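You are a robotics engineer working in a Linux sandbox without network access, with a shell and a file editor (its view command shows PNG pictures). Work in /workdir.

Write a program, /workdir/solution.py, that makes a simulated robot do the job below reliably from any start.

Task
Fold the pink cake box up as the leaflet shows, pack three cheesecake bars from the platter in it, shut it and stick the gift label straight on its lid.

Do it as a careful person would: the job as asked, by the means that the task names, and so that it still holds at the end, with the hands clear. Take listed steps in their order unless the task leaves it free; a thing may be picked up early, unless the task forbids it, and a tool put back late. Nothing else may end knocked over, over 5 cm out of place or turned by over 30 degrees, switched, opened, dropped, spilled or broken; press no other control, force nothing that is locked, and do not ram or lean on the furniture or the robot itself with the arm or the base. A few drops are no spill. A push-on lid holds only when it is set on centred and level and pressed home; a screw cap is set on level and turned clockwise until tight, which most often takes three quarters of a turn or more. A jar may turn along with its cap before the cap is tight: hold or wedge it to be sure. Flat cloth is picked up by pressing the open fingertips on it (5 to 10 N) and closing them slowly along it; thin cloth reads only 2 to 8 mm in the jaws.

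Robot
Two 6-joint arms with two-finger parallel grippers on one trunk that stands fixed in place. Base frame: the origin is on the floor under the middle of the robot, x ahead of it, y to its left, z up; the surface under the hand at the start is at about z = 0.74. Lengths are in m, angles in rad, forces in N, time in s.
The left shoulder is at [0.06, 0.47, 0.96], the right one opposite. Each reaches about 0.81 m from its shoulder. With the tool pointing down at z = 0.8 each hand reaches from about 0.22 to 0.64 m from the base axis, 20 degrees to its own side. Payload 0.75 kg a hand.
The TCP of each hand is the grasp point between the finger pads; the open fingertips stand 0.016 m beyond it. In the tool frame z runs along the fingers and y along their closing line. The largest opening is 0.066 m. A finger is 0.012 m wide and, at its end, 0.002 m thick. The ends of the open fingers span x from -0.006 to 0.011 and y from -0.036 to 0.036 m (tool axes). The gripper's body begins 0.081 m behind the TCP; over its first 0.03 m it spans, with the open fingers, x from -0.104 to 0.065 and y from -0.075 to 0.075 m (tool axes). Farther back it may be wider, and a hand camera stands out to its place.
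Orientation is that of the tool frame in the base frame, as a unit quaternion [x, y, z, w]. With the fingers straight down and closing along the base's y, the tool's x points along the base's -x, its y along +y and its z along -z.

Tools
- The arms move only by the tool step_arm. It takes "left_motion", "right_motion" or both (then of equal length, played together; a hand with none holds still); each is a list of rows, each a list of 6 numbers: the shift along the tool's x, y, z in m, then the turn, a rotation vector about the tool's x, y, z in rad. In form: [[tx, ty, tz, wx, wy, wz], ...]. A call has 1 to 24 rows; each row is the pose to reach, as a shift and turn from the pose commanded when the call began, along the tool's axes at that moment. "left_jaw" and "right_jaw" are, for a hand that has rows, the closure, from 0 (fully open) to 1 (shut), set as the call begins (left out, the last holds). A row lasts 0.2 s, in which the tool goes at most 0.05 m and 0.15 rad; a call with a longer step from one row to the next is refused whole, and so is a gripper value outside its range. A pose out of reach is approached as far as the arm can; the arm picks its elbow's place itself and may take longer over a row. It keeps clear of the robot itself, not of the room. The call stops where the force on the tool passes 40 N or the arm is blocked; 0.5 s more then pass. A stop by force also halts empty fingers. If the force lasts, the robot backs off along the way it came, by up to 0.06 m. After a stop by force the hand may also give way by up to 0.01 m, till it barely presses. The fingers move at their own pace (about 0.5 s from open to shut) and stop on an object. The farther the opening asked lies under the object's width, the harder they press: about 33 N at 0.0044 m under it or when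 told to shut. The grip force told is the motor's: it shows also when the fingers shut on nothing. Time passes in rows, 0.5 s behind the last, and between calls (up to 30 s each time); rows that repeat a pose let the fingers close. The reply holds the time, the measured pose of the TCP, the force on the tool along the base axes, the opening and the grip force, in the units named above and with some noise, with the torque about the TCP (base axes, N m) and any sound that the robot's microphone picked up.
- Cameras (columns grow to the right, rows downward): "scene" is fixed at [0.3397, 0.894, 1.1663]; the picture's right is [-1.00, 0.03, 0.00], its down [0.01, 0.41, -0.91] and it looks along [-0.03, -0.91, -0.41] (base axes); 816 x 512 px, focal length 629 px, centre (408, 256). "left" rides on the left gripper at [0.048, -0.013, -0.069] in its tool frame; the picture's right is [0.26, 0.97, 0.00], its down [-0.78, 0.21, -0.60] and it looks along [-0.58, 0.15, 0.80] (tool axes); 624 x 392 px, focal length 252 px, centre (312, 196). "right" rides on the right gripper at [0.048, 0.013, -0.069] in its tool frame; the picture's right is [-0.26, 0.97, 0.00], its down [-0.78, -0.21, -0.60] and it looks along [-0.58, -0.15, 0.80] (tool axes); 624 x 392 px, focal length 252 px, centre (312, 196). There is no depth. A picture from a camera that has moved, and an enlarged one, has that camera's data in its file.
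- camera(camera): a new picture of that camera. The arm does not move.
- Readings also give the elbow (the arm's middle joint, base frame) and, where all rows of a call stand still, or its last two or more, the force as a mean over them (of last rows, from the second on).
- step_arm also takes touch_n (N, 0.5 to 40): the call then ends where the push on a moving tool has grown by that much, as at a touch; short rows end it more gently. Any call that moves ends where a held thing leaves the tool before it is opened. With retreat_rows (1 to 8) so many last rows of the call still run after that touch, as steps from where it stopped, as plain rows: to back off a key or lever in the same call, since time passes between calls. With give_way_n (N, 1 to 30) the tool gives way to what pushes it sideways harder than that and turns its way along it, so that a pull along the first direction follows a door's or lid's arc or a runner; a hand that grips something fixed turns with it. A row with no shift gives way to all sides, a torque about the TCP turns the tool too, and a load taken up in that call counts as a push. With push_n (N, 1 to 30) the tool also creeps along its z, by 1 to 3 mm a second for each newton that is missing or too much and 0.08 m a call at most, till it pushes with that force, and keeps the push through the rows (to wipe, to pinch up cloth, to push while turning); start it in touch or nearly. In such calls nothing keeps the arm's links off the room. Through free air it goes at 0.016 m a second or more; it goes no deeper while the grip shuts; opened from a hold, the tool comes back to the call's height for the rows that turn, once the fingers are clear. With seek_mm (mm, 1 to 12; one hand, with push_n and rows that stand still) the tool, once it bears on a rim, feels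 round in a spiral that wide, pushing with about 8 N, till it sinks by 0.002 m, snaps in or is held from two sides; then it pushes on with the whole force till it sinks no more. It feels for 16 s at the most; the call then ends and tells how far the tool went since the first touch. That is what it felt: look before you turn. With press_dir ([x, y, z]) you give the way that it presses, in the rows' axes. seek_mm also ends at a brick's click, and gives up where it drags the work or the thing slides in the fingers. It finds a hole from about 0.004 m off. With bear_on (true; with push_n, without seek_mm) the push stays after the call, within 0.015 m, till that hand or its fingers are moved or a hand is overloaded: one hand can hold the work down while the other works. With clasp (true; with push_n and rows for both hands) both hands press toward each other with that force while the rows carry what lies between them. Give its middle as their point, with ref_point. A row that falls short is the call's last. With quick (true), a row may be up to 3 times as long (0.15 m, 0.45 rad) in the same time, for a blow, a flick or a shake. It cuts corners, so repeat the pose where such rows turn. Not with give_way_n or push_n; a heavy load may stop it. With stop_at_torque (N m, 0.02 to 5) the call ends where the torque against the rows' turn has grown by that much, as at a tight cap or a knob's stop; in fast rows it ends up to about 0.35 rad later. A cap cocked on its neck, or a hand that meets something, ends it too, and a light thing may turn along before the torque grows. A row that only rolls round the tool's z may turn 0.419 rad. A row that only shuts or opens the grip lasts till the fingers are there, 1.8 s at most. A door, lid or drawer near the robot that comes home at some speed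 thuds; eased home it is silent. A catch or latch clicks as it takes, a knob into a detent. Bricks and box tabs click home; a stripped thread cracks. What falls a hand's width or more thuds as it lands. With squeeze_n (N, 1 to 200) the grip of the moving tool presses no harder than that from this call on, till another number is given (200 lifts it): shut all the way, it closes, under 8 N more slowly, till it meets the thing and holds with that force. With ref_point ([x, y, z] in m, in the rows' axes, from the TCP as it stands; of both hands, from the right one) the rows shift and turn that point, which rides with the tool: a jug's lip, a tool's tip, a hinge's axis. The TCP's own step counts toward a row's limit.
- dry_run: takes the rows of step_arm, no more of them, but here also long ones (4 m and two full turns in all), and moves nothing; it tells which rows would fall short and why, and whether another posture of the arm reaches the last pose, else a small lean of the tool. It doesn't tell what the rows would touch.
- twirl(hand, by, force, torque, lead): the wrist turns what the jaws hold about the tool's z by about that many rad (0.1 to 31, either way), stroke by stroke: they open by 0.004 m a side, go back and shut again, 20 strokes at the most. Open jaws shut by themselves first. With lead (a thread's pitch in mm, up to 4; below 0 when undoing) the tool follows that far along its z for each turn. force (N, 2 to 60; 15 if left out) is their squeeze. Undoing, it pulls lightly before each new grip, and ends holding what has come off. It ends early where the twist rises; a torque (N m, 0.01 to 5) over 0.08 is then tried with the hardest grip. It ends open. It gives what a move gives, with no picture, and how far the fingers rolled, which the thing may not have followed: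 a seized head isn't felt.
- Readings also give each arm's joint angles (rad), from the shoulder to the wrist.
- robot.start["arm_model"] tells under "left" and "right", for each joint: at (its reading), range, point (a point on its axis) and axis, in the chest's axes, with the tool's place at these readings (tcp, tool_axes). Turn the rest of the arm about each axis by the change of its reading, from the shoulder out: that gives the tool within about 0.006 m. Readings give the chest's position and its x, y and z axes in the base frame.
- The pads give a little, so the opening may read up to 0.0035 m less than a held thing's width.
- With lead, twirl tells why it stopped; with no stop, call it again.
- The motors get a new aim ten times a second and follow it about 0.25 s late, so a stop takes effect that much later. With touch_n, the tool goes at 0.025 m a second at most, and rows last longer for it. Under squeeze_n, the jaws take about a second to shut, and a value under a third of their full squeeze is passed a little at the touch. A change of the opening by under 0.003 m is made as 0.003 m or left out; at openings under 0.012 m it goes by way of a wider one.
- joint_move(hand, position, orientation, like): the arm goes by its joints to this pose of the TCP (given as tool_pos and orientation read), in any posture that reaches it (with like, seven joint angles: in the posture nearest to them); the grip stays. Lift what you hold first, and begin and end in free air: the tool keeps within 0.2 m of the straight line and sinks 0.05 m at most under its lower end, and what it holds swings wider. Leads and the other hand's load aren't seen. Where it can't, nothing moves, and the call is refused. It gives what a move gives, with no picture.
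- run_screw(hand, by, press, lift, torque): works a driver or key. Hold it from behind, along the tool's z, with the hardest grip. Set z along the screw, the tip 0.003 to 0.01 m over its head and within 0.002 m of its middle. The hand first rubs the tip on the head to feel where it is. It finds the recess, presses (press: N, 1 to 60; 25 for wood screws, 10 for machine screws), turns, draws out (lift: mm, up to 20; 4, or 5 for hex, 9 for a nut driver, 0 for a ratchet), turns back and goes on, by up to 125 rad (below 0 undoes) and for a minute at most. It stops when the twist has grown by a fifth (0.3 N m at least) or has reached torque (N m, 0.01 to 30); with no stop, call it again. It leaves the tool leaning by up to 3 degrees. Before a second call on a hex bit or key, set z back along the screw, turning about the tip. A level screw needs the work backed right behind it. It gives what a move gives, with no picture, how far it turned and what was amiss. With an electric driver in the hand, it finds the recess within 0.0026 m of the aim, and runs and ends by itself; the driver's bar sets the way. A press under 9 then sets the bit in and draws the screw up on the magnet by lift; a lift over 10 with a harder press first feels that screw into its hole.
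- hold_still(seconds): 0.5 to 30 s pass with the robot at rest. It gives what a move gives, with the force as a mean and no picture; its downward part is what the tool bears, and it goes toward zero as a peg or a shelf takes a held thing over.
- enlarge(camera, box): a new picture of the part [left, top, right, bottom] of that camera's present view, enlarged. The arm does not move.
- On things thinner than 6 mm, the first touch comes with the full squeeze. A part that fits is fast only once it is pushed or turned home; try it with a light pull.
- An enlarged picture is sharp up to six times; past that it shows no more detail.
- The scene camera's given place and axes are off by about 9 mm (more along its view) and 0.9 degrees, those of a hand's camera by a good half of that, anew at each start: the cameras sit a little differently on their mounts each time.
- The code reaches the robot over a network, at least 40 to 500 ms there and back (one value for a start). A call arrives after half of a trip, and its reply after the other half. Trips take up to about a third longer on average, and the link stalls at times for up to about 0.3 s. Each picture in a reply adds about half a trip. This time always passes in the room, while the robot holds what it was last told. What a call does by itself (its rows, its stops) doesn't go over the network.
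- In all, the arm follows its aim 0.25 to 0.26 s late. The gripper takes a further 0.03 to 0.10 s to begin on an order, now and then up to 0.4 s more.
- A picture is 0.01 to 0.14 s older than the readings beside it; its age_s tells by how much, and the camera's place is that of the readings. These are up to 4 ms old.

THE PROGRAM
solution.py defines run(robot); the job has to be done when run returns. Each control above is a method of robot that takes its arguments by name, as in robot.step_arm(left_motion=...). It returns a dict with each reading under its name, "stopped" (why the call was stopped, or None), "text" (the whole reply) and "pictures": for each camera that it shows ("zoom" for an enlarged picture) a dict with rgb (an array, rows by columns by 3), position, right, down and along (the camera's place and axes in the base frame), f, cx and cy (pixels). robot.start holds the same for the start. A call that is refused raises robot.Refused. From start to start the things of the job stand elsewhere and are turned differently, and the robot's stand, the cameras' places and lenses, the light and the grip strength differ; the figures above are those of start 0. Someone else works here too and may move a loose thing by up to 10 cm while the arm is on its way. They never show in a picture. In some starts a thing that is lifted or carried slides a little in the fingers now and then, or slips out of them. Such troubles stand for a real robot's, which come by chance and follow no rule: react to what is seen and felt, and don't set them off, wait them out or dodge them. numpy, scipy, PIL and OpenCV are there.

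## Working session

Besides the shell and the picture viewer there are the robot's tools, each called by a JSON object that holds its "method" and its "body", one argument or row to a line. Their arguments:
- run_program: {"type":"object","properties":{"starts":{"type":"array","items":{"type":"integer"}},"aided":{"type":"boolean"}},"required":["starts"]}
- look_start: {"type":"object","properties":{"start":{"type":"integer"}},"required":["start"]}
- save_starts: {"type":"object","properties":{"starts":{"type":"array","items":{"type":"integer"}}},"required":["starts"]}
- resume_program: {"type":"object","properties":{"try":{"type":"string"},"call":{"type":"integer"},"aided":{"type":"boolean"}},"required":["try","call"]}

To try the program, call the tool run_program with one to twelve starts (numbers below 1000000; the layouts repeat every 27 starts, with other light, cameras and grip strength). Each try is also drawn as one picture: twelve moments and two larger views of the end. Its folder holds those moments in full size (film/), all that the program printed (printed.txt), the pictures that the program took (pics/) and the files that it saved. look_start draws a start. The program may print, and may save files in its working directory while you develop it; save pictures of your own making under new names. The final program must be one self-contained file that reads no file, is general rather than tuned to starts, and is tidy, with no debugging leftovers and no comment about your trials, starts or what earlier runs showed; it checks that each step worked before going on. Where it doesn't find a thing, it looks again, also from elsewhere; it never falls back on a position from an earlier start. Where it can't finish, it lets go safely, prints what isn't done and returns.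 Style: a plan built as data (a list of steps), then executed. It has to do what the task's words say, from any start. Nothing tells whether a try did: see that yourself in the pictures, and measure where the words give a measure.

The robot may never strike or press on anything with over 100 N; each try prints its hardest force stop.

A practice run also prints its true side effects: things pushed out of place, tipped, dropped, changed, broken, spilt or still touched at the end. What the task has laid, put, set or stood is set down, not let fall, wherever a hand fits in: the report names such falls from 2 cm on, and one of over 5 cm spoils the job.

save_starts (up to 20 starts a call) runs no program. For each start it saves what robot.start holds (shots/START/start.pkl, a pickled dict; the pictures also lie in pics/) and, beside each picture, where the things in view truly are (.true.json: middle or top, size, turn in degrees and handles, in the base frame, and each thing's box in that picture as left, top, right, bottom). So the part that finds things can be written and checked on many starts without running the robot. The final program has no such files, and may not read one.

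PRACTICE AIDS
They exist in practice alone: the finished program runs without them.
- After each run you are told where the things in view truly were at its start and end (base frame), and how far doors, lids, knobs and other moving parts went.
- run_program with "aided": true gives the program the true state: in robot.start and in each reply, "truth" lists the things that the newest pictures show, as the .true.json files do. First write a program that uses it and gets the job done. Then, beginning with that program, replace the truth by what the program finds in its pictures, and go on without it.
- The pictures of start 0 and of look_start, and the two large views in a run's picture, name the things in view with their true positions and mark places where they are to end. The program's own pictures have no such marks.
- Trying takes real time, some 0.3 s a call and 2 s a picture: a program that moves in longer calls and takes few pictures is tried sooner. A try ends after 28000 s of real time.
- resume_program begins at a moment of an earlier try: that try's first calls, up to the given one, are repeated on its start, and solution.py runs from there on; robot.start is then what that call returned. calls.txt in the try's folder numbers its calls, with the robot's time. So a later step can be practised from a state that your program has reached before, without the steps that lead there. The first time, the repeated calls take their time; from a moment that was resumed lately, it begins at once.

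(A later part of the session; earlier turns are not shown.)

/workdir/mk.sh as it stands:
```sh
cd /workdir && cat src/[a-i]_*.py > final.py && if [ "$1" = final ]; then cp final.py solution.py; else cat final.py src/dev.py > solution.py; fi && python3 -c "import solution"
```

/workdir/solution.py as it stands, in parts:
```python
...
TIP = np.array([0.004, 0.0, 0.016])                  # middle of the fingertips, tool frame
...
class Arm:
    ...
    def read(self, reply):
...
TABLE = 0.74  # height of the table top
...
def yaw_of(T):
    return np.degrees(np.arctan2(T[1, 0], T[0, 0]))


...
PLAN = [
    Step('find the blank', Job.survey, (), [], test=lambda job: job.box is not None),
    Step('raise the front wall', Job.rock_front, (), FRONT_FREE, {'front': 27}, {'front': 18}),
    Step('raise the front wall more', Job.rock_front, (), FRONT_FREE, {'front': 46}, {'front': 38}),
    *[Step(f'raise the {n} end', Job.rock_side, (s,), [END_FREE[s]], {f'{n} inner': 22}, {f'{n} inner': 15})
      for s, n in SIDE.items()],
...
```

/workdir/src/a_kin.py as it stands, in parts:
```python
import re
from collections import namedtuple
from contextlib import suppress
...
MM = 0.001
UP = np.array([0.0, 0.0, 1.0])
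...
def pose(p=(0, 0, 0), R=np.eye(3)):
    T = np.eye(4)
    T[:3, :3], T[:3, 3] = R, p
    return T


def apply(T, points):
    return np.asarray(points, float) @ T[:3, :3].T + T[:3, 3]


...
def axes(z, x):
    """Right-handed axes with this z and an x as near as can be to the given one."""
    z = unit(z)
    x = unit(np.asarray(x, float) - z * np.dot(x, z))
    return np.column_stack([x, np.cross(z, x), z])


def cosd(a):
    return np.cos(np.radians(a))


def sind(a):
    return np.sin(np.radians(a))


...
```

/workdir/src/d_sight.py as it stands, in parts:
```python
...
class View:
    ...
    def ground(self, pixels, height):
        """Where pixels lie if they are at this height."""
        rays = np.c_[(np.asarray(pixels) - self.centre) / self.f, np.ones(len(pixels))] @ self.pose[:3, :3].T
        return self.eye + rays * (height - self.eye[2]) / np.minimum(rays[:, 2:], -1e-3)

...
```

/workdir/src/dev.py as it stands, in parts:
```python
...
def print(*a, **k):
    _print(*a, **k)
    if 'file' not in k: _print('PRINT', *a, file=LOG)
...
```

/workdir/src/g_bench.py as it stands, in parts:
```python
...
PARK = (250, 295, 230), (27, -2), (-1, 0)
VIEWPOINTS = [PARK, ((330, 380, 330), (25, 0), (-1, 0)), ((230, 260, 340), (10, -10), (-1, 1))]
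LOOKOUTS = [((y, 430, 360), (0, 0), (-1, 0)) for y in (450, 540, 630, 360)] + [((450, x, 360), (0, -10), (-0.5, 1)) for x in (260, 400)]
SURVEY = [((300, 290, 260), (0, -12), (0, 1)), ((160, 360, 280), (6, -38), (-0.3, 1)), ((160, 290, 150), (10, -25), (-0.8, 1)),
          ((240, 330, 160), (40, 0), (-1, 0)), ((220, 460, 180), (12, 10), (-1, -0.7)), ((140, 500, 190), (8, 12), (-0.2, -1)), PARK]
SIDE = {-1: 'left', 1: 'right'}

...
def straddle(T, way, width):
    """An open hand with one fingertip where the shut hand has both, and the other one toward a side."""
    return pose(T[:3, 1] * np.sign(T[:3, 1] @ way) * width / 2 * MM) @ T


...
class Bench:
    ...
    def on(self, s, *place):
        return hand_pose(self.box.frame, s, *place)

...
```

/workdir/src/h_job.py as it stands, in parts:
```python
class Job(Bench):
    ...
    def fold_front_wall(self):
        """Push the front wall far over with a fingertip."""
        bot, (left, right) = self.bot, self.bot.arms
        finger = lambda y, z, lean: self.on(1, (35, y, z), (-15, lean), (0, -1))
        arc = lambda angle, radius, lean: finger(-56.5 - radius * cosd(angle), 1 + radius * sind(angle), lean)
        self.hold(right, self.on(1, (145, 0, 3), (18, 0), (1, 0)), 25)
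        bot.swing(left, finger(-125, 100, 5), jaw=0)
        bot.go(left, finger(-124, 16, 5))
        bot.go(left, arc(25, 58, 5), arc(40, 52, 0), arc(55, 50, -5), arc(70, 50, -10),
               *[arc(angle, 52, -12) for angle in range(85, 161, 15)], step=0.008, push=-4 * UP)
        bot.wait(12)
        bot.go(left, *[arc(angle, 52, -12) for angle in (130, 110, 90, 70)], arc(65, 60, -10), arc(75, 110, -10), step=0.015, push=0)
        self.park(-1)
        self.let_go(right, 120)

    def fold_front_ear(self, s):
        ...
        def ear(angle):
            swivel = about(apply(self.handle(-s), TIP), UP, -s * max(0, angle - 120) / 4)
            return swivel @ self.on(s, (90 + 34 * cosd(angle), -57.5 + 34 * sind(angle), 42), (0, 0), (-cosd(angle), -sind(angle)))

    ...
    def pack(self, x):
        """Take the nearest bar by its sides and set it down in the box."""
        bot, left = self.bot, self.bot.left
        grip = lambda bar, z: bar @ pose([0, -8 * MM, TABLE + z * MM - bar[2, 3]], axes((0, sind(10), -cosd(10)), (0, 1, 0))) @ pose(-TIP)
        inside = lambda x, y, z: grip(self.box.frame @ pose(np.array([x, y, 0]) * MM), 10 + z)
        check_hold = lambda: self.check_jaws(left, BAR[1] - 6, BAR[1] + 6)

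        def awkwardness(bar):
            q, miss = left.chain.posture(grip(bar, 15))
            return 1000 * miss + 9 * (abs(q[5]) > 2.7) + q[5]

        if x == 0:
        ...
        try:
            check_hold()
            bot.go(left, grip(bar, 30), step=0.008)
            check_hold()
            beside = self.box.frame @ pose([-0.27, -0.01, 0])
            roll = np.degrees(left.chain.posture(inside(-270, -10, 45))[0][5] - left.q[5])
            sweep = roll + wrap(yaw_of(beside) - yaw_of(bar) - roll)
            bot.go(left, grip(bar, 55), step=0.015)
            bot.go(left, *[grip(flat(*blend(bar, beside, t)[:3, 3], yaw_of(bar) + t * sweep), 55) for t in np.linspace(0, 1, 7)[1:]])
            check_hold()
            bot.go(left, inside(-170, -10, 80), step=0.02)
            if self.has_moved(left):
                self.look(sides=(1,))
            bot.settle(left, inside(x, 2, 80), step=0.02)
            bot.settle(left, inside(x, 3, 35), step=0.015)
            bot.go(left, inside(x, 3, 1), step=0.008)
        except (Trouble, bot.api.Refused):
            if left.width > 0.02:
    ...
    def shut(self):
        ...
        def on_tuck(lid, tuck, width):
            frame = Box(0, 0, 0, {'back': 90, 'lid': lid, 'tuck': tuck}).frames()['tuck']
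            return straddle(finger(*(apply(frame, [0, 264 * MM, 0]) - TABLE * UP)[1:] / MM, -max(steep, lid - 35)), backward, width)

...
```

```bash
cd /workdir && cat src/d_sight.py; sed -n 1,88p src/e_things.py
```

```text
def disc(size):
    return cv2.getStructuringElement(cv2.MORPH_ELLIPSE, (size, size))


def opened(mask, size):
    return cv2.morphologyEx(mask.astype(np.uint8), cv2.MORPH_OPEN, disc(size))


def sample(image, pixels):
    """Interpolated values of an image at pixels in an array of rows and columns; nought outside it."""
    return cv2.remap(image.astype(np.float32, copy=False), pixels.astype(np.float32), None, cv2.INTER_LINEAR)


class Camera:
    """A camera with the error of its mount (m, degrees) and the colour that the table has in it."""

    def __init__(self, name, arm=None):
        self.name, self.arm = name, arm
        self.mount, self.white = np.zeros(6), None

    def spread(self):
        """How far the mount and the joint readings may be off."""
        return np.r_[np.array([5, 5, 8]) * MM, [0.7] * 3, [1.8] * 6 * bool(self.arm)]

    def errors(self):
        return np.r_[self.mount, np.degrees(self.arm.offset) if self.arm else []]

    def correct(self, step):
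        self.mount = self.mount + step[:6]
        if self.arm:
            self.arm.offset = self.arm.offset + np.radians(step[6:])


class View:
    """One picture, with its pixels sorted by colour."""

    def __init__(self, camera, picture, q=None):
        self.camera, self.q = camera, q
        self.told = pose(picture['position'], Rotation.from_matrix(
            np.array([picture['right'], picture['down'], picture['along']]).T).as_matrix())
        self.f, self.centre = picture['f'], np.array([picture['cx'], picture['cy']]) - 0.5
        self.update()
        rgb = cv2.GaussianBlur(picture['rgb'].astype(np.float32), (0, 0), 0.7) + 2
        self.shape = rgb.shape[:2]
        if camera.white is None:
            grey = rgb[(np.abs(np.log(rgb / rgb[..., 1:2])).max(2) < 0.14) & (rgb[..., 1] > 90)]
            camera.white = np.median(grey[grey[:, 1] >= np.median(grey[:, 1])], axis=0)
        self.rgb = rgb / camera.white
        r, g, b = self.rgb.transpose(2, 0, 1)
        redness, blueness = np.log(r / g), np.log(b / g)
        self.blush, self.light, self.whiteness = r - g, r, np.minimum(g, b)
        self.dark = cv2.dilate(opened((r < 0.4) & (redness < 0.36), 5), disc(5))
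        self.pink = opened((redness > 0.17) & (redness < 0.85) & (blueness > -0.02) & (r > 0.2), 3) & (1 - self.dark)
        self.red = opened(redness > 0.85, 2)
        self.clear = (1 - self.dark) & (1 - self.pink)
        around = cv2.morphologyEx(np.clip(redness, 0, 0.6), cv2.MORPH_CLOSE, disc(9))
        amid_pink = cv2.morphologyEx(self.pink, cv2.MORPH_CLOSE, disc(7)) & (1 - self.dark)
        self.cuts = cv2.GaussianBlur(amid_pink * np.clip((around - redness) / (around + 0.05) - 0.1, 0, 0.4), (0, 0), 1)
        self.evidence = cv2.resize(self.pink.astype(np.float32) - self.clear, None, fx=0.25, fy=0.25, interpolation=cv2.INTER_AREA)

    def update(self):
        """Work out the camera's true pose."""
        camera = self.camera
        self.pose = self.told @ pose(camera.mount[:3], turn(np.radians(camera.mount[3:])))
        if camera.arm:
            chain = camera.arm.chain
            self.pose = chain.fk(self.q + camera.arm.offset) @ inv(chain.fk(self.q)) @ self.pose
        self.eye = self.pose[:3, 3]

    def twists(self):
        """How the camera moves with each of its errors."""
        lines = [np.r_[0, 0, 0, axis] for axis in self.pose[:3, :3].T] + [twist(self.eye, axis) for axis in self.pose[:3, :3].T]
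        if self.camera.arm:
            T, J = self.camera.arm.chain.forward(self.q + self.camera.arm.offset)
            lines += [np.radians(np.r_[j[3:], j[:3] + np.cross(T[:3, 3], j[3:])]) for j in J.T]
        return np.array(lines)

    def project(self, points):
        local = (points - self.eye) @ self.pose[:3, :3]
        return self.centre + self.f * local[..., :2] / np.maximum(local[..., 2:], 0.01)

    def ground(self, pixels, height):
        """Where pixels lie if they are at this height."""
        rays = np.c_[(np.asarray(pixels) - self.centre) / self.f, np.ones(len(pixels))] @ self.pose[:3, :3].T
        return self.eye + rays * (height - self.eye[2]) / np.minimum(rays[:, 2:], -1e-3)

    def facing(self, edges):
        """The edge points, taken to the side of the card that the camera sees."""
        points, _, normals = edges
        return points + normals * CARD / 2 * MM * np.sign(((self.eye - points) * normals).sum(1, keepdims=True))

    def silhouette(self, points, scale=1):
        mask = np.zeros((self.shape[0] // scale, self.shape[1] // scale), np.uint8)
        pixels = np.clip((self.project(points) + 0.5) / scale - 0.5, -2000, 2000)
        for panel in np.split(np.round(pixels * 8).astype(np.int32), np.flatnonzero(np.diff(OWNER)) + 1):
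            cv2.fillPoly(mask, [panel], 1, shift=3)
        return mask

    def overlap(self, points):
        """The pink that a box's silhouette covers, less the background that it covers."""
        return float((self.silhouette(points, 4) * self.evidence).sum())

    def support(self, box):
        """How well a box covers the pink, and how well its edges lie on the pale cuts that show amid the pink."""
        points, drawn = box.edges()[0], np.zeros(self.shape, np.uint8)
        seen = points[CUT][~box.hidden(points[CUT], self.eye)]
        columns, rows = np.clip(np.round(self.project(seen)), 0, np.array(self.shape[::-1]) - 1).astype(int).T
        drawn[rows, columns] = 1
        return self.overlap(points) + 2 * float(np.vdot(self.cuts, cv2.dilate(drawn, disc(5))))

    def borders(self, edges, reach):
        """Seek the pink's border across the silhouette. Gives the edge points that have one, their pixels on
        it and its outward normals, and how many points were sought."""
        points = self.facing(edges)
        mask, pixels = self.silhouette(points), self.project(points)
        normals = (self.project(points + edges[1] * MM) - pixels)[:, ::-1] * (1, -1)
        normals /= norm(normals, axis=1, keepdims=True) + 1e-9
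        across = lambda image, t: sample(image, pixels[:, None] + normals[:, None] * np.array(t)[:, None])
        covered = across(mask, [-3, -2, 2, 3])
        normals *= np.sign(covered @ (1, 1, -1, -1))[:, None]
        in_sight = across(1 - self.dark, [-4, 0, 4]).min(1) > 0.9
        sought = in_sight & (np.abs(covered @ (1, 1, -1, -1)) > 1.5)
        t = np.arange(-reach, reach + 0.1, 0.5)
        fall = across(self.blush, t - 1) - across(self.blush, t + 1)
        fits = (across(self.pink, t - 3) > 0.5) & (across(self.clear, t + 3) > 0.5) & (fall > 0.04)
        worth = fall * fits * np.exp(-(t / reach) ** 2)
        best = worth.argmax(1)[:, None]
        weight = np.maximum(fall - 0.6 * np.take_along_axis(fall, best, 1), 0) * (np.abs(t - t[best]) <= 2)
        shift = (weight @ t) / (weight.sum(1) + 1e-9)
        found = np.flatnonzero(sought & (worth.max(1) > 0))
        return found, (pixels + normals * shift[:, None])[found], normals[found], int(sought.sum())

    def misfit(self, edges, found, pixels, normals):
        """How far the borders lie outside the edges (pixels), and how that shrinks with a twist of the edges."""
        points = self.facing(edges)[found]
        local = (points - self.eye) @ self.pose[:3, :3]
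        slope = np.c_[normals, -(normals * local[:, :2]).sum(1) / local[:, 2]] * self.f / local[:, 2:] @ self.pose[:3, :3].T
        return ((pixels - self.project(points)) * normals).sum(1), np.c_[np.cross(points, slope), slope]

    def discord(self, box):
        """The median of that misfit, or nought where little of the box is seen."""
        edges = box.edges()
        miss = self.misfit(edges, *self.borders(edges, 5)[:3])[0]
        return np.median(np.abs(miss)) if len(miss) > 20 else 0


def climb(box, views, steps):
    """Shift and turn a box for as long as it covers more pink; gives the score too."""
    local = apply(inv(box.frame), box.edges()[0])
    score = lambda trial: sum(view.overlap(apply(trial.frame, local)) for view in views)
    best = score(box)
    for step in steps:
        moves = np.vstack([np.eye(3), -np.eye(3)]) * (step * MM, step * MM, step / 2.5)
        for _ in range(12):
            before = best
            for move in moves:
                trial = box.changed(move)
                value = score(trial)
                if value > best:
                    box, best = trial, value
            if best == before:
                break
    return best, box


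def fit(box, views, spread, reaches, cameras=(), first=None, trust=0.5):
    """Fit a box to the pink's borders, within the spread of its place and angles. The given cameras are
    corrected along with it; `first` has a box for each view to seek the first borders from.
    Gives the box, the spread that is left and the share of its silhouette that lies on a border."""
    size = len(spread)
    starts = dict(zip(cameras, np.cumsum([size] + [len(camera.spread()) for camera in cameras])))
    spread, moved = np.concatenate([spread] + [camera.spread() for camera in cameras]), np.zeros(size)
    for reach in reaches:
        borders = [view.borders(guess.edges(), reach) for view, guess in zip(views, first or [box] * len(views))]
        for scale in (30, 10, 4, 2) if first else (reach / 2, reach / 4):
            H = np.diag(spread ** -2.0)
            pull = -H @ np.concatenate([moved] + [camera.errors() for camera in cameras])
            edges, twists, hits = box.edges(), box.twists(), 0
            for view, (found, pixels, normals, _) in zip(views, borders):
                miss, slopes = view.misfit(edges, found, pixels, normals)
                J = np.zeros((len(found), len(spread)))
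                J[:, :size] = (slopes @ twists.T * np.c_[np.ones((len(found), 3)), CARRIES[OWNER[found]]])[:, :size]
                if view.camera in starts:
                    J[:, starts[view.camera]:][:, :len(view.camera.spread())] = -slopes @ view.twists().T
                weight = trust / (1 + (miss / scale) ** 2)
                H, pull, hits = H + J.T * weight @ J, pull + J.T @ (weight * miss), hits + (np.abs(miss) < 2).sum()
            step = np.linalg.solve(H, pull)
            box, moved = box.changed(step[:size]), moved + step[:size]
            for camera, start in starts.items():
                camera.correct(step[start:start + len(camera.spread())])
            for view in views if cameras else ():
                view.update()
        first = None
    return box, np.sqrt(np.diag(inv(H)))[:size], hits / max(1, sum(border[3] for border in borders))


def measure(guess, views, watched, shifts):
    """The box near a guess, with the watched creases at whatever angles the views support best.
    Gives that support, the box, and the share of its silhouette that lies on a border."""
    support = lambda box: sum(view.support(box) for view in views)
    spread = lambda free: [0.03, 0.03, 10] + [free if name in watched else 3 for name in CREASES]
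    box = max((climb(guess.changed(shift), views, (20, 8, 4)) for shift in shifts), key=lambda result: result[0])[1]
    box = fit(box, views, spread(12), (12, 8, 5), trust=0.08)[0]
    for name in watched:
        trials = [box] + [box.folded({name: angle}) for angle in range(-20, 97, 4)]
        box = max(trials, key=lambda trial: support(trial) - 0.15 * abs(trial.angles[name] - guess.angles[name]))
    box, _, share = fit(box, views, spread(5), (5, 3), trust=0.08)
    return support(box), box, share


def find_blank(views):
    """The flat blank, wherever it lies and however it is turned."""
    xy = np.mgrid[0.1:0.62:0.01, -0.35:0.45:0.01].transpose(1, 2, 0)
    spots = np.dstack([xy, np.full(xy.shape[:2], TABLE)])
    votes = sum(sample(view.pink, view.project(spots)) - sample(view.clear, view.project(spots)) for view in views)
    if (votes > 0).sum() < 100:
        raise Trouble('the blank is not in sight')
    x, y = np.median(xy[votes > 0], axis=0)
    seeds = [Box(x + 0.05 * sind(yaw), y - 0.05 * cosd(yaw), yaw) for yaw in range(-180, 180, 30)]
    return max((climb(seed, views, (24, 10)) for seed in seeds), key=lambda result: result[0])[1]


def calibrate(views):
    """Find the blank and, from its outline in all views, the errors of the cameras and of the joint readings."""
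    box = find_blank(views[::3])
    first = [fit(climb(box, [view], (10, 4))[1], [view], [0.02, 0.02, 5], (10, 6))[0] for view in views]
    cameras = list(dict.fromkeys(view.camera for view in views))
    box, _, share = fit(box, views, [0.1, 0.1, 20], (8, 8, 5, 3, 3), cameras, first)
    worst = max(views, key=lambda view: view.discord(box))
    if worst.discord(box) > 1.2:
        box, _, share = fit(box, [view for view in views if view is not worst], [0.1, 0.1, 20], (8, 5, 3, 3), cameras)
    return box, share


BAR = np.array([86, 40, 25])  # mm
LABEL = np.array([70, 90])
BAR_TOP, FEEDER_TOP = 0.771, 0.815


def flat(x, y, z, yaw):
    return pose([x, y, z], turn(UP * np.radians(yaw)))


def yaw_of(T):
    return np.degrees(np.arctan2(T[1, 0], T[0, 0]))


def plane(x, y, z):
    """A grid of level points, from two slices."""
    x, y = np.mgrid[x, y]
    return np.dstack([x, y, np.full(x.shape, z)])


def bar_print(x, y):
    """A red top with three dots of cream."""
    return (np.abs(x) < BAR[0] / 2) & (np.abs(y) < BAR[1] / 2) & (np.hypot(np.abs(np.abs(x) - 13.5) - 13.5, y) > 7.5)


def label_print(x, y):
    """A red border, and a red headline toward y."""
    border = np.abs(np.maximum(np.abs(x) - 31, np.abs(y) - 41)) < 1.5
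    return 0.6 * border + ((np.abs(x) < 25) & (np.abs(y - 25) < 3.5))


def stuck_print(x, y):
    """The pink lid round the white label."""
    return (np.abs(x) > LABEL[0] / 2) | (np.abs(y) > LABEL[1] / 2)


# How red a thing is from point to point, half its size (mm), the blush that counts as red, the match that will do.
Pattern = namedtuple('Pattern', 'red half full least')
BAR_PATTERN = Pattern(bar_print, (48, 24), 0.25, 0.75)
LABEL_PATTERN = Pattern(label_print, (34, 44), 0.1, 0.72)
STUCK_PATTERN = Pattern(stuck_print, (46, 50), 0.2, 0.72)


def square(half, step):
    return plane(*[slice(-step * round(h / step), step * (round(h / step) + 0.5), step) for h in half], 0)


def peaks(view, pattern, centre, reach, yaws, step):
    """The best matches of a pattern, with their frames, in the plane of a frame and within a reach (mm) of it."""
    x, y, _ = square(pattern.half, step).transpose(2, 0, 1)
    template = cv2.GaussianBlur(pattern.red(x, y).astype(np.float32), (0, 0), 1.5 / step)
    template = unit(template - template.mean())
    spots, image, found = square(np.add(pattern.half, reach), step), np.clip(view.blush / pattern.full, -0.2, 1), []
    mean = lambda values: cv2.blur(values, template.shape[::-1])
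    for yaw in yaws:
        frame = centre @ flat(0, 0, 0, yaw)
        seen = sample(image, view.project(apply(frame, spots * MM)))
        score = cv2.filter2D(seen, -1, template) / np.sqrt((mean(seen ** 2) - mean(seen) ** 2 + 0.005) * template.size)
        score *= np.abs(spots).max(2) <= reach
        best = (score == maximum_filter(score, round(30 / step))) & (score > 0.8 * pattern.least)
        found += [(value, frame @ pose(spot * MM)) for value, spot in zip(score[best], spots[best])]
    return sorted(found, key=lambda peak: -peak[0])


def find(view, pattern, centre, reach, yaws):
    """The frames of the things with this pattern, the best match first."""
    things, tried = [], []
    for _, guess in peaks(view, pattern, centre, reach, yaws, 2.5):
        if not near(guess, tried) and len(tried) < 6:
            tried.append(guess)
            things += [frame for score, frame in peaks(view, pattern, guess, 4, np.arange(-4, 4.1, 0.5), 0.5)[:1]
                       if score > pattern.least]
    return things


def near(frame, others, distance=0.03):
    return any(norm(frame[:2, 3] - other[:2, 3]) < distance for other in others)


def find_bars(view):
    return find(view, BAR_PATTERN, flat(0.45, 0.35, BAR_TOP, 0), 380, range(0, 180, 6))


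def find_label(view):
    return find(view, LABEL_PATTERN, flat(0.45, -0.35, FEEDER_TOP, -90), 300, range(-70, 71, 5))
```

```bash
cd /workdir && python3 - <<'E'
import sys
sys.path.insert(0,'dev'); from sub import sub
sub('src/a_kin.py',("import re\nfrom collections","""\"\"\"Fold the pink cake box, pack three cheesecake bars in it, shut it and stick the gift label on its lid.

The steps are listed in PLAN at the end. A model of the blank, with an angle for each crease, is fitted to the
pictures after every step; it places the hands and tells whether the step has worked.
\"\"\"
import re
from collections"""))
sub('src/d_sight.py',("self.clear, None, fx=0.25, fy=0.25, interpolation=cv2.INTER_AREA)","self.clear, None, fx=0.25, fy=0.25,\n                                   interpolation=cv2.INTER_AREA)"))
sub('src/g_bench.py',
("LOOKOUTS = [((y, 430, 360), (0, 0), (-1, 0)) for y in (450, 540, 630, 360)] + [((450, x, 360), (0, -10), (-0.5, 1)) for x in (260, 400)]",
 "LOOKOUTS = [*[((y, 430, 360), (0, 0), (-1, 0)) for y in (450, 540, 630, 360)],\n            *[((450, x, 360), (0, -10), (-0.5, 1)) for x in (260, 400)]]"),
("((140, 500, 190), (8, 12), (-0.2, -1)), PARK]","((140, 500, 190), (8, 12), (-0.2, -1)),\n          PARK]"))
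sub('src/h_job.py',
("arc(75, 110, -10), step=0.015, push=0)","arc(75, 110, -10),\n               step=0.015, push=0)"),
("            return swivel @ self.on(s, (90 + 34 * cosd(angle), -57.5 + 34 * sind(angle), 42), (0, 0), (-cosd(angle), -sind(angle)))",
 "            x, y = cosd(angle), sind(angle)\n            return swivel @ self.on(s, (90 + 34 * x, -57.5 + 34 * y, 42), (0, 0), (-x, -y))"),
("        grip = lambda bar, z: bar @ pose([0, -8 * MM, TABLE + z * MM - bar[2, 3]], axes((0, sind(10), -cosd(10)), (0, 1, 0))) @ pose(-TIP)",
 "        leaning = axes((0, sind(10), -cosd(10)), (0, 1, 0))\n        grip = lambda bar, z: bar @ pose([0, -8 * MM, TABLE + z * MM - bar[2, 3]], leaning) @ pose(-TIP)"),
("yaw_of(bar) + t * sweep), 55) for t in np.linspace(0, 1, 7)[1:]])","yaw_of(bar) + t * sweep), 55)\n                           for t in np.linspace(0, 1, 7)[1:]])"),
("            return straddle(finger(*(apply(frame, [0, 264 * MM, 0]) - TABLE * UP)[1:] / MM, -max(steep, lid - 35)), backward, width)",
 "            _, y, z = (apply(frame, [0, 264 * MM, 0]) - TABLE * UP) / MM\n            return straddle(finger(y, z, -max(steep, lid - 35)), backward, width)"))
E
sh mk.sh final; rm -f log.txt; awk 'length>130' solution.py | wc -l; wc -l solution.py; python3 - <<'E'
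import ast,builtins,symtable
src=open('/workdir/solution.py').read()
import solution
top=set(vars(solution))|set(dir(builtins))
def walk(t):
    for s in t.get_symbols():
        if s.is_global() and s.is_referenced() and s.get_name() not in top: print('undefined',t.get_name(),s.get_name())
    for c in t.get_children(): walk(c)
walk(symtable.symtable(src,'s','exec'))
import re
for n in ast.walk(ast.parse(src)):
    if isinstance(n,ast.FunctionDef) and len(re.findall(r'\b'+n.name+r'\b',src))<2: print('unused',n.name)
for k in vars(solution):
    if k.isupper() and len(re.findall(r'\b'+k+r'\b',src))<2: print('unused',k)
E
grep -n "latched\|UPRIGHT\b\|SIDE_FREE\|\.need\b" solution.py; cp solution.py /workdir/final_v1.py
```

```text
0
1733 solution.py
undefined top name
undefined top panel
undefined top points
undefined top crease
undefined top x
undefined top y
undefined top z
undefined top s
undefined top n
unused run
unused ground
```

```bash
cd /workdir && python3 - <<'E'
import sys
sys.path.insert(0,'dev'); from sub import sub
sub('src/d_sight.py',('''    def ground(self, pixels, height):
        """Where pixels lie if they are at this height."""
        rays = np.c_[(np.asarray(pixels) - self.centre) / self.f, np.ones(len(pixels))] @ self.pose[:3, :3].T
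        return self.eye + rays * (height - self.eye[2]) / np.minimum(rays[:, 2:], -1e-3)

''',''))
E
sh mk.sh final; cp solution.py final_v1.py; grep -c ground solution.py
```

```text
1
```

{"method": "run_program", "body": {
  "starts": [216,217,219,221,223,225,227,229,234,239,241,242]
}}

```text
start 216: the program ran to its end; ended at 2688 s after 1365 calls; force stops 1, the hardest at 40 N; side effects: none; picture: runs/104_start216/film.png
truly, at the start (base frame, m): pink cake box middle [0.252, -0.017, 0.741], turned -99.0 degrees; cheesecake bar middle [0.346, 0.375, 0.758], turned 53.0 degrees; pink cake box inside top [0.255, -0.017, 0.743], turned -99.0 degrees; cheesecake bar middle [0.282, 0.42, 0.758], turned 57.0 degrees; cheesecake bar middle [0.41, 0.33, 0.758], turned 58.0 degrees; gift label middle [0.428, -0.271, 0.815], turned -99.0 degrees; pink cake box back wall middle [0.339, -0.03, 0.741], turned to -0.0 degrees (shut 90.0, open 0.0); pink cake box left outer wall middle [0.271, 0.107, 0.741], turned to -0.0 degrees (shut 90.0, open 0.0); pink cake box left back ear middle [0.355, 0.083, 0.741], turned to 0.0 degrees (shut 90.0, open 0.0); pink cake box front wall middle [0.165, -0.003, 0.741], turned to -0.0 degrees (shut 90.0, open 0.0); pink cake box left wall top middle [0.276, 0.141, 0.741], turned to 0.0 degrees (shut 90.0, open 0.0); pink cake box left front ear middle [0.184, 0.11, 0.741], turned to -0.0 degrees (shut 90.0, open 0.0); pink cake box lid middle [0.424, -0.044, 0.741], turned to -0.0 degrees (shut 90.0, open 0.0); pink cake box right outer wall middle [0.232, -0.14, 0.741], turned to -0.0 degrees (shut 90.0, open 0.0); pink cake box right back ear middle [0.319, -0.144, 0.741], turned to 0.0 degrees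 (shut 90.0, open 0.0); pink cake box left inner wall middle [0.281, 0.175, 0.741], turned to 0.0 degrees (shut 90.0, open 0.0)
truly, at the end (base frame, m): gift label middle [0.415, -0.009, 0.804], turned -91.0 degrees; pink cake box left wall top middle [0.414, 0.104, 0.805], turned to 86.1 degrees (shut 90.0, open 0.0); label feeder middle [0.465, -0.276, 0.777], turned -99.0 degrees; platter middle [0.346, 0.375, 0.743], turned 55.0 degrees; pink cake box left outer wall middle [0.414, 0.107, 0.773], turned to 89.6 degrees (shut 90.0, open 0.0); pink cake box right wall top middle [0.412, -0.077, 0.805], turned to 86.8 degrees (shut 90.0, open 0.0); pink cake box left lid wing middle [0.415, 0.096, 0.779], turned to 89.1 degrees (shut 90.0, open 0.0); pink cake box left inner wall middle [0.414, 0.1, 0.774], turned to 93.2 degrees (shut 90.0, open 0.0); pink cake box right outer wall middle [0.412, -0.08, 0.773], turned to 89.6 degrees (shut 90.0, open 0.0); pink cake box right lid wing middle [0.413, -0.069, 0.779], turned to 89.7 degrees (shut 90.0, open 0.0); pink cake box right inner wall middle [0.412, -0.073, 0.774], turned to 92.5 degrees (shut 90.0, open 0.0); pink cake box lid middle [0.413, 0.013, 0.802], turned to 91.2 degrees (shut 90.0, open 0.0); pink cake box front wall middle [0.356, 0.014, 0.773], turned to 89.3 degrees (shut 90.0, open 0.0)
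truly, parts that move: pink cake box back wall turns from 90 (shut) to 0 (open) degrees: -0 at the start, -0.5 to 157.1 on the way, 91.1 at the end; pink cake box left outer wall turns from 90 (shut) to 0 (open) degrees: -0 at the start, -0.1 to 90.4 on the way, 89.6 at the end; pink cake box left back ear turns from 90 (shut) to 0 (open) degrees: 0 at the start, -57.8 to 140.4 on the way, 89.5 at the end; pink cake box front wall turns from 90 (shut) to 0 (open) degrees: -0 at the start, -0 to 149.1 on the way, 89.3 at the end; pink cake box left wall top turns from 90 (shut) to 0 (open) degrees: 0 at the start, -2.9 to 87.6 on the way, 86.1 at the end; pink cake box left front ear turns from 90 (shut) to 0 (open) degrees: -0 at the start, -14.1 to 147.9 on the way, 89.5 at the end; pink cake box lid turns from 90 (shut) to 0 (open) degrees: -0 at the start, -3.9 to 91.5 on the way, 91.2 at the end; pink cake box right outer wall turns from 90 (shut) to 0 (open) degrees: -0 at the start, -0.1 to 90.4 on the way, 89.6 at the end
raise the front wall more: a move fell short: stopped in row 1 (left hand): the force on the tool passed its limit at 40 N (the readings are from after the stop); the commanded pose is now the measured one
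The box is folded, packed, shut and labelled.

start 217: the program ran to its end; ended at 1547 s after 836 calls; force stops 0; side effects: none; picture: runs/104_start217/film.png
truly, at the start (base frame, m): pink cake box middle [0.31, 0.004, 0.741], turned -55.0 degrees; cheesecake bar middle [0.54, 0.376, 0.758], turned 85.0 degrees; pink cake box inside top [0.314, 0.006, 0.743], turned -55.0 degrees; cheesecake bar middle [0.462, 0.379, 0.758], turned 89.0 degrees; cheesecake bar middle [0.618, 0.372, 0.758], turned 90.0 degrees; gift label middle [0.458, -0.262, 0.815], turned -83.0 degrees; pink cake box left lid wing middle [0.394, 0.19, 0.741], turned to 0.0 degrees (shut 90.0, open 0.0); pink cake box right outer wall middle [0.381, -0.099, 0.741], turned to -0.0 degrees (shut 90.0, open 0.0); pink cake box left back ear middle [0.316, 0.148, 0.741], turned to 0.0 degrees (shut 90.0, open 0.0); pink cake box right wall top middle [0.401, -0.128, 0.741], turned to 0.0 degrees (shut 90.0, open 0.0); pink cake box right back ear middle [0.447, -0.042, 0.741], turned to 0.0 degrees (shut 90.0, open 0.0); pink cake box right front ear middle [0.304, -0.14, 0.741], turned to -0.0 degrees (shut 90.0, open 0.0); pink cake box back wall middle [0.383, 0.054, 0.741], turned to -0.0 degrees (shut 90.0, open 0.0); pink cake box front wall middle [0.238, -0.046, 0.741], turned to 0.0 degrees (shut 90.0, open 0.0); pink cake box right inner wall middle [0.42, -0.156, 0.741], turned to 0.0 degrees (shut 90.0, open 0.0); platter middle [0.54, 0.376, 0.743], turned 87.0 degrees
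truly, at the end (base frame, m): pink cake box middle [0.328, 0.031, 0.741], turned -88.0 degrees; cheesecake bar middle [0.333, 0.077, 0.755], turned -5.0 degrees; pink cake box inside top [0.332, 0.032, 0.743], turned -88.0 degrees; cheesecake bar middle [0.336, -0.017, 0.755], turned 10.0 degrees; cheesecake bar middle [0.618, 0.372, 0.758], turned 90.0 degrees; gift label middle [0.458, -0.262, 0.815], turned -83.0 degrees; pink cake box left lid wing middle [0.381, 0.139, 0.86], turned to 0.0 degrees (shut 90.0, open 0.0); pink cake box left wall top middle [0.324, 0.122, 0.805], turned to 85.7 degrees (shut 90.0, open 0.0); pink cake box right lid wing middle [0.39, -0.071, 0.86], turned to 0.0 degrees (shut 90.0, open 0.0); pink cake box left outer wall middle [0.324, 0.125, 0.773], turned to 89.6 degrees (shut 90.0, open 0.0); pink cake box left inner wall middle [0.324, 0.118, 0.774], turned to 93.7 degrees (shut 90.0, open 0.0); pink cake box tuck flap middle [0.387, 0.034, 0.942], turned to -0.0 degrees (shut 90.0, open 0.0); pink cake box right wall top middle [0.331, -0.059, 0.805], turned to 86.4 degrees (shut 90.0, open 0.0); pink cake box lid middle [0.386, 0.034, 0.859], turned to -0.1 degrees (shut 90.0, open 0.0); pink cake box right outer wall middle [0.331, -0.062, 0.773], turned to 89.6 degrees (shut 90.0, open 0.0); label feeder middle [0.496, -0.257, 0.777], turned -83.0 degrees
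truly, parts that move: pink cake box left lid wing turns from 90 (shut) to 0 (open) degrees: 0 at the start, 0 to 0.1 on the way, 0 at the end; pink cake box right outer wall turns from 90 (shut) to 0 (open) degrees: -0 at the start, -0.1 to 90.4 on the way, 89.6 at the end; pink cake box left back ear turns from 90 (shut) to 0 (open) degrees: 0 at the start, -65.5 to 141.8 on the way, 89.5 at the end; pink cake box right wall top turns from 90 (shut) to 0 (open) degrees: 0 at the start, -3.4 to 86.4 on the way, 86.4 at the end; pink cake box right back ear turns from 90 (shut) to 0 (open) degrees: 0 at the start, -67.7 to 133.3 on the way, 89.5 at the end; pink cake box right front ear turns from 90 (shut) to 0 (open) degrees: -0 at the start, -41.3 to 143 on the way, 89.5 at the end; pink cake box back wall turns from 90 (shut) to 0 (open) degrees: -0 at the start, -0.4 to 159.1 on the way, 89.3 at the end; pink cake box front wall turns from 90 (shut) to 0 (open) degrees: 0 at the start, 0 to 151.7 on the way, 90.1 at the end
fold the right back ear: the right hand has no proper hold: its jaws read 0.0 mm
pack the third bar: the left arm cannot reach [0.643 0.339 0.825]
drawing back: the left arm cannot reach [0.634 0.338 0.854]
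pack the third bar: a move fell short: stopped in row 10 (left hand): the arm was blocked; the commanded pose is now the measured one
Not done: pack the third bar, fold the tuck, turn the left wing, turn the right wing, fold the left wing, fold the right wing, shut the lid, stick the label on

start 219: the program ran to its end; ended at 2239 s after 1288 calls; force stops 1, the hardest at 43 N; side effects: none; picture: runs/104_start219/film.png
truly, at the start (base frame, m): pink cake box middle [0.36, -0.051, 0.741], turned -117.0 degrees; cheesecake bar middle [0.347, 0.299, 0.758], turned 162.0 degrees; pink cake box inside top [0.363, -0.053, 0.743], turned -117.0 degrees; cheesecake bar middle [0.4, 0.446, 0.758], turned 163.0 degrees; cheesecake bar middle [0.373, 0.372, 0.758], turned 158.0 degrees; gift label middle [0.426, -0.352, 0.815], turned -114.0 degrees; pink cake box right outer wall middle [0.303, -0.162, 0.741], turned to -0.0 degrees (shut 90.0, open 0.0); pink cake box front wall middle [0.282, -0.011, 0.741], turned to 0.0 degrees (shut 90.0, open 0.0); pink cake box back wall middle [0.438, -0.091, 0.741], turned to -0.0 degrees (shut 90.0, open 0.0); pink cake box right front ear middle [0.23, -0.114, 0.741], turned to -0.0 degrees (shut 90.0, open 0.0); pink cake box right back ear middle [0.384, -0.193, 0.741], turned to 0.0 degrees (shut 90.0, open 0.0); pink cake box right wall top middle [0.287, -0.193, 0.741], turned to 0.0 degrees (shut 90.0, open 0.0); platter middle [0.373, 0.372, 0.743], turned 160.0 degrees; pink cake box right inner wall middle [0.271, -0.224, 0.741], turned to 0.0 degrees (shut 90.0, open 0.0); pink cake box left outer wall middle [0.417, 0.06, 0.741], turned to -0.0 degrees (shut 90.0, open 0.0); pink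 cake box lid middle [0.515, -0.13, 0.741], turned to -0.0 degrees (shut 90.0, open 0.0)
truly, at the end (base frame, m): gift label middle [0.406, 0.007, 0.804], turned -88.0 degrees; pink cake box left wall top middle [0.404, 0.111, 0.805], turned to 86.1 degrees (shut 90.0, open 0.0); pink cake box left outer wall middle [0.404, 0.114, 0.773], turned to 89.6 degrees (shut 90.0, open 0.0); pink cake box left lid wing middle [0.405, 0.102, 0.779], turned to 91.0 degrees (shut 90.0, open 0.0); platter middle [0.373, 0.372, 0.743], turned 160.0 degrees; pink cake box left inner wall middle [0.404, 0.107, 0.774], turned to 93.3 degrees (shut 90.0, open 0.0); pink cake box right wall top middle [0.404, -0.069, 0.805], turned to 87.3 degrees (shut 90.0, open 0.0); label feeder middle [0.461, -0.367, 0.777], turned -114.0 degrees; pink cake box right outer wall middle [0.404, -0.073, 0.773], turned to 89.6 degrees (shut 90.0, open 0.0); pink cake box right inner wall middle [0.404, -0.066, 0.774], turned to 92.0 degrees (shut 90.0, open 0.0); pink cake box lid middle [0.404, 0.021, 0.802], turned to 91.2 degrees (shut 90.0, open 0.0); pink cake box front wall middle [0.347, 0.021, 0.773], turned to 89.2 degrees (shut 90.0, open 0.0); pink cake box back wall middle [0.46, 0.021, 0.773], turned to 91.1 degrees (shut 90.0, open 0.0)
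truly, parts that move: pink cake box right outer wall turns from 90 (shut) to 0 (open) degrees: -0 at the start, -0.2 to 90.4 on the way, 89.6 at the end; pink cake box front wall turns from 90 (shut) to 0 (open) degrees: 0 at the start, 0 to 150.4 on the way, 89.2 at the end; pink cake box back wall turns from 90 (shut) to 0 (open) degrees: -0 at the start, -0.6 to 158.5 on the way, 91.1 at the end; pink cake box right front ear turns from 90 (shut) to 0 (open) degrees: -0 at the start, -36 to 147.2 on the way, 89.5 at the end; pink cake box right back ear turns from 90 (shut) to 0 (open) degrees: 0 at the start, -65.6 to 141.1 on the way, 89.5 at the end; pink cake box right wall top turns from 90 (shut) to 0 (open) degrees: 0 at the start, -3.1 to 90.9 on the way, 87.3 at the end; pink cake box right inner wall turns from 90 (shut) to 0 (open) degrees: 0 at the start, 0 to 109.7 on the way, 92 at the end; pink cake box left outer wall turns from 90 (shut) to 0 (open) degrees: -0 at the start, -0.1 to 90.4 on the way, 89.6 at the end
raise the front wall more: a move fell short: stopped in row 1 (left hand): the force on the tool passed its limit at 43 N (the readings are from after the stop); the commanded pose is now the measured one
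The box is folded, packed, shut and labelled.

start 221: the program ran to its end; ended at 1932 s after 1197 calls; force stops 0; side effects: none; picture: runs/104_start221/film.png
truly, at the start (base frame, m): pink cake box middle [0.286, 0.003, 0.741], turned -90.0 degrees; cheesecake bar middle [0.465, 0.371, 0.758], turned 20.0 degrees; pink cake box inside top [0.29, 0.003, 0.743], turned -90.0 degrees; cheesecake bar middle [0.493, 0.299, 0.758], turned 25.0 degrees; cheesecake bar middle [0.436, 0.444, 0.758], turned 24.0 degrees; gift label middle [0.562, -0.331, 0.815], turned -124.0 degrees; pink cake box back wall middle [0.374, 0.004, 0.741], turned to -0.0 degrees (shut 90.0, open 0.0); pink cake box right back ear middle [0.373, -0.111, 0.741], turned to 0.0 degrees (shut 90.0, open 0.0); pink cake box right outer wall middle [0.287, -0.122, 0.741], turned to -0.0 degrees (shut 90.0, open 0.0); platter middle [0.465, 0.371, 0.743], turned 22.0 degrees; pink cake box right wall top middle [0.287, -0.157, 0.741], turned to 0.0 degrees (shut 90.0, open 0.0); pink cake box right lid wing middle [0.462, -0.101, 0.741], turned to 0.0 degrees (shut 90.0, open 0.0); pink cake box lid middle [0.461, 0.004, 0.741], turned to -0.0 degrees (shut 90.0, open 0.0); pink cake box right inner wall middle [0.287, -0.191, 0.741], turned to 0.0 degrees (shut 90.0, open 0.0); pink cake box front wall middle [0.199, 0.003, 0.741], turned to -0.0 degrees (shut 90.0, open 0.0); pink cake box right front ear middle [0.2, -0.112, 0.741], turned to -0.0 degrees (shut 90.0, open 0.0)
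truly, at the end (base frame, m): gift label middle [0.407, 0.001, 0.804], turned -90.0 degrees; pink cake box left wall top middle [0.404, 0.113, 0.805], turned to 86.4 degrees (shut 90.0, open 0.0); pink cake box left outer wall middle [0.404, 0.116, 0.773], turned to 89.6 degrees (shut 90.0, open 0.0); pink cake box right wall top middle [0.404, -0.068, 0.805], turned to 86.4 degrees (shut 90.0, open 0.0); pink cake box left lid wing middle [0.405, 0.105, 0.779], turned to 89.0 degrees (shut 90.0, open 0.0); pink cake box left inner wall middle [0.404, 0.109, 0.774], turned to 93.0 degrees (shut 90.0, open 0.0); pink cake box right outer wall middle [0.404, -0.071, 0.773], turned to 89.6 degrees (shut 90.0, open 0.0); pink cake box right lid wing middle [0.405, -0.06, 0.779], turned to 89.9 degrees (shut 90.0, open 0.0); pink cake box right inner wall middle [0.404, -0.064, 0.774], turned to 92.9 degrees (shut 90.0, open 0.0); pink cake box lid middle [0.404, 0.022, 0.802], turned to 91.0 degrees (shut 90.0, open 0.0); pink cake box front wall middle [0.347, 0.022, 0.773], turned to 89.3 degrees (shut 90.0, open 0.0); platter middle [0.465, 0.371, 0.743], turned 22.0 degrees; label feeder middle [0.594, -0.352, 0.777], turned -124.0 degrees
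truly, parts that move: pink cake box back wall turns from 90 (shut) to 0 (open) degrees: -0 at the start, -0.6 to 156.5 on the way, 91.1 at the end; pink cake box right back ear turns from 90 (shut) to 0 (open) degrees: 0 at the start, -58.5 to 139 on the way, 89.5 at the end; pink cake box right outer wall turns from 90 (shut) to 0 (open) degrees: -0 at the start, -0.2 to 90.2 on the way, 89.6 at the end; pink cake box right wall top turns from 90 (shut) to 0 (open) degrees: 0 at the start, -3.5 to 87.3 on the way, 86.4 at the end; pink cake box right lid wing turns from 90 (shut) to 0 (open) degrees: 0 at the start, -1.5 to 163.4 on the way, 89.9 at the end; pink cake box lid turns from 90 (shut) to 0 (open) degrees: -0 at the start, -14.2 to 91.5 on the way, 91 at the end; pink cake box right inner wall turns from 90 (shut) to 0 (open) degrees: 0 at the start, 0 to 110.6 on the way, 92.9 at the end; pink cake box front wall turns from 90 (shut) to 0 (open) degrees: -0 at the start, -0 to 150.2 on the way, 89.3 at the end
The box is folded, packed, shut and labelled.

start 223: the program ran to its end; ended at 2156 s after 1169 calls; force stops 0; side effects: none; picture: runs/104_start223/film.png
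truly, at the start (base frame, m): pink cake box middle [0.34, 0.064, 0.741], turned -84.0 degrees; cheesecake bar middle [0.48, 0.327, 0.758], turned 114.0 degrees; pink cake box inside top [0.344, 0.065, 0.743], turned -84.0 degrees; cheesecake bar middle [0.624, 0.387, 0.758], turned 115.0 degrees; cheesecake bar middle [0.552, 0.357, 0.758], turned 110.0 degrees; gift label middle [0.612, -0.272, 0.815], turned -119.0 degrees; pink cake box right outer wall middle [0.353, -0.06, 0.741], turned to -0.0 degrees (shut 90.0, open 0.0); pink cake box right wall top middle [0.356, -0.095, 0.741], turned to 0.0 degrees (shut 90.0, open 0.0); pink cake box right inner wall middle [0.36, -0.129, 0.741], turned to 0.0 degrees (shut 90.0, open 0.0); pink cake box left wall top middle [0.323, 0.223, 0.741], turned to 0.0 degrees (shut 90.0, open 0.0); pink cake box left inner wall middle [0.319, 0.257, 0.741], turned to 0.0 degrees (shut 90.0, open 0.0); pink cake box left outer wall middle [0.326, 0.189, 0.741], turned to -0.0 degrees (shut 90.0, open 0.0); pink cake box right front ear middle [0.266, -0.059, 0.741], turned to -0.0 degrees (shut 90.0, open 0.0); pink cake box right back ear middle [0.438, -0.041, 0.741], turned to 0.0 degrees (shut 90.0, open 0.0); pink cake box left back ear middle [0.414, 0.188, 0.741], turned to 0.0 degrees (shut 90.0, open 0.0); pink cake box left front ear middle [0.241, 0.17, 0.741], turned to -0.0 degrees (shut 90.0, open 0.0)
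truly, at the end (base frame, m): gift label middle [0.412, 0.005, 0.805], turned -88.0 degrees; pink cake box left wall top middle [0.407, 0.114, 0.805], turned to 84.3 degrees (shut 90.0, open 0.0); pink cake box left outer wall middle [0.407, 0.117, 0.773], turned to 89.6 degrees (shut 90.0, open 0.0); pink cake box left lid wing middle [0.408, 0.106, 0.779], turned to 89.1 degrees (shut 90.0, open 0.0); pink cake box left inner wall middle [0.407, 0.11, 0.774], turned to 95.0 degrees (shut 90.0, open 0.0); pink cake box right wall top middle [0.413, -0.067, 0.805], turned to 86.3 degrees (shut 90.0, open 0.0); pink cake box right outer wall middle [0.413, -0.07, 0.773], turned to 89.6 degrees (shut 90.0, open 0.0); pink cake box right lid wing middle [0.413, -0.058, 0.779], turned to 90.6 degrees (shut 90.0, open 0.0); pink cake box right inner wall middle [0.412, -0.063, 0.774], turned to 93.0 degrees (shut 90.0, open 0.0); pink cake box lid middle [0.41, 0.023, 0.803], turned to 90.8 degrees (shut 90.0, open 0.0); pink cake box front wall middle [0.353, 0.021, 0.773], turned to 89.3 degrees (shut 90.0, open 0.0); platter middle [0.552, 0.357, 0.743], turned 112.0 degrees; label feeder middle [0.645, -0.29, 0.777], turned -118.0 degrees
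truly, parts that move: pink cake box right outer wall turns from 90 (shut) to 0 (open) degrees: -0 at the start, -0.2 to 90 on the way, 89.6 at the end; pink cake box right wall top turns from 90 (shut) to 0 (open) degrees: 0 at the start, -3 to 87.4 on the way, 86.3 at the end; pink cake box right inner wall turns from 90 (shut) to 0 (open) degrees: 0 at the start, 0 to 110.6 on the way, 93 at the end; pink cake box left wall top turns from 90 (shut) to 0 (open) degrees: 0 at the start, -2.7 to 85.3 on the way, 84.3 at the end; pink cake box left inner wall turns from 90 (shut) to 0 (open) degrees: 0 at the start, 0 to 110.1 on the way, 95 at the end; pink cake box left outer wall turns from 90 (shut) to 0 (open) degrees: -0 at the start, -0.1 to 90.4 on the way, 89.6 at the end; pink cake box right front ear turns from 90 (shut) to 0 (open) degrees: -0 at the start, -38.7 to 148 on the way, 89.5 at the end; pink cake box right back ear turns from 90 (shut) to 0 (open) degrees: 0 at the start, -69.5 to 141.5 on the way, 89.5 at the end
The box is folded, packed, shut and labelled.

start 225: the program ran to its end; ended at 2102 s after 1238 calls; force stops 0; side effects: none; picture: runs/104_start225/film.png
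truly, at the start (base frame, m): pink cake box middle [0.336, 0.188, 0.741], turned -120.0 degrees; cheesecake bar middle [0.443, 0.608, 0.758], turned 154.0 degrees; pink cake box inside top [0.339, 0.186, 0.743], turned -120.0 degrees; cheesecake bar middle [0.368, 0.471, 0.758], turned 153.0 degrees; cheesecake bar middle [0.406, 0.54, 0.758], turned 149.0 degrees; gift label middle [0.431, -0.289, 0.815], turned -83.0 degrees; pink cake box right inner wall middle [0.238, 0.02, 0.741], turned to 0.0 degrees (shut 90.0, open 0.0); pink cake box right wall top middle [0.255, 0.05, 0.741], turned to 0.0 degrees (shut 90.0, open 0.0); pink cake box right back ear middle [0.352, 0.045, 0.741], turned to 0.0 degrees (shut 90.0, open 0.0); pink cake box right outer wall middle [0.273, 0.08, 0.741], turned to -0.0 degrees (shut 90.0, open 0.0); platter middle [0.406, 0.54, 0.743], turned 151.0 degrees; pink cake box right lid wing middle [0.433, 0.008, 0.741], turned to 0.0 degrees (shut 90.0, open 0.0); pink cake box left front ear middle [0.319, 0.331, 0.741], turned to -0.0 degrees (shut 90.0, open 0.0); pink cake box right front ear middle [0.203, 0.132, 0.741], turned to -0.0 degrees (shut 90.0, open 0.0); pink cake box left inner wall middle [0.434, 0.355, 0.741], turned to 0.0 degrees (shut 90.0, open 0.0); pink cake box left wall top middle [0.417, 0.326, 0.741], turned to 0.0 degrees (shut 90.0, open 0.0)
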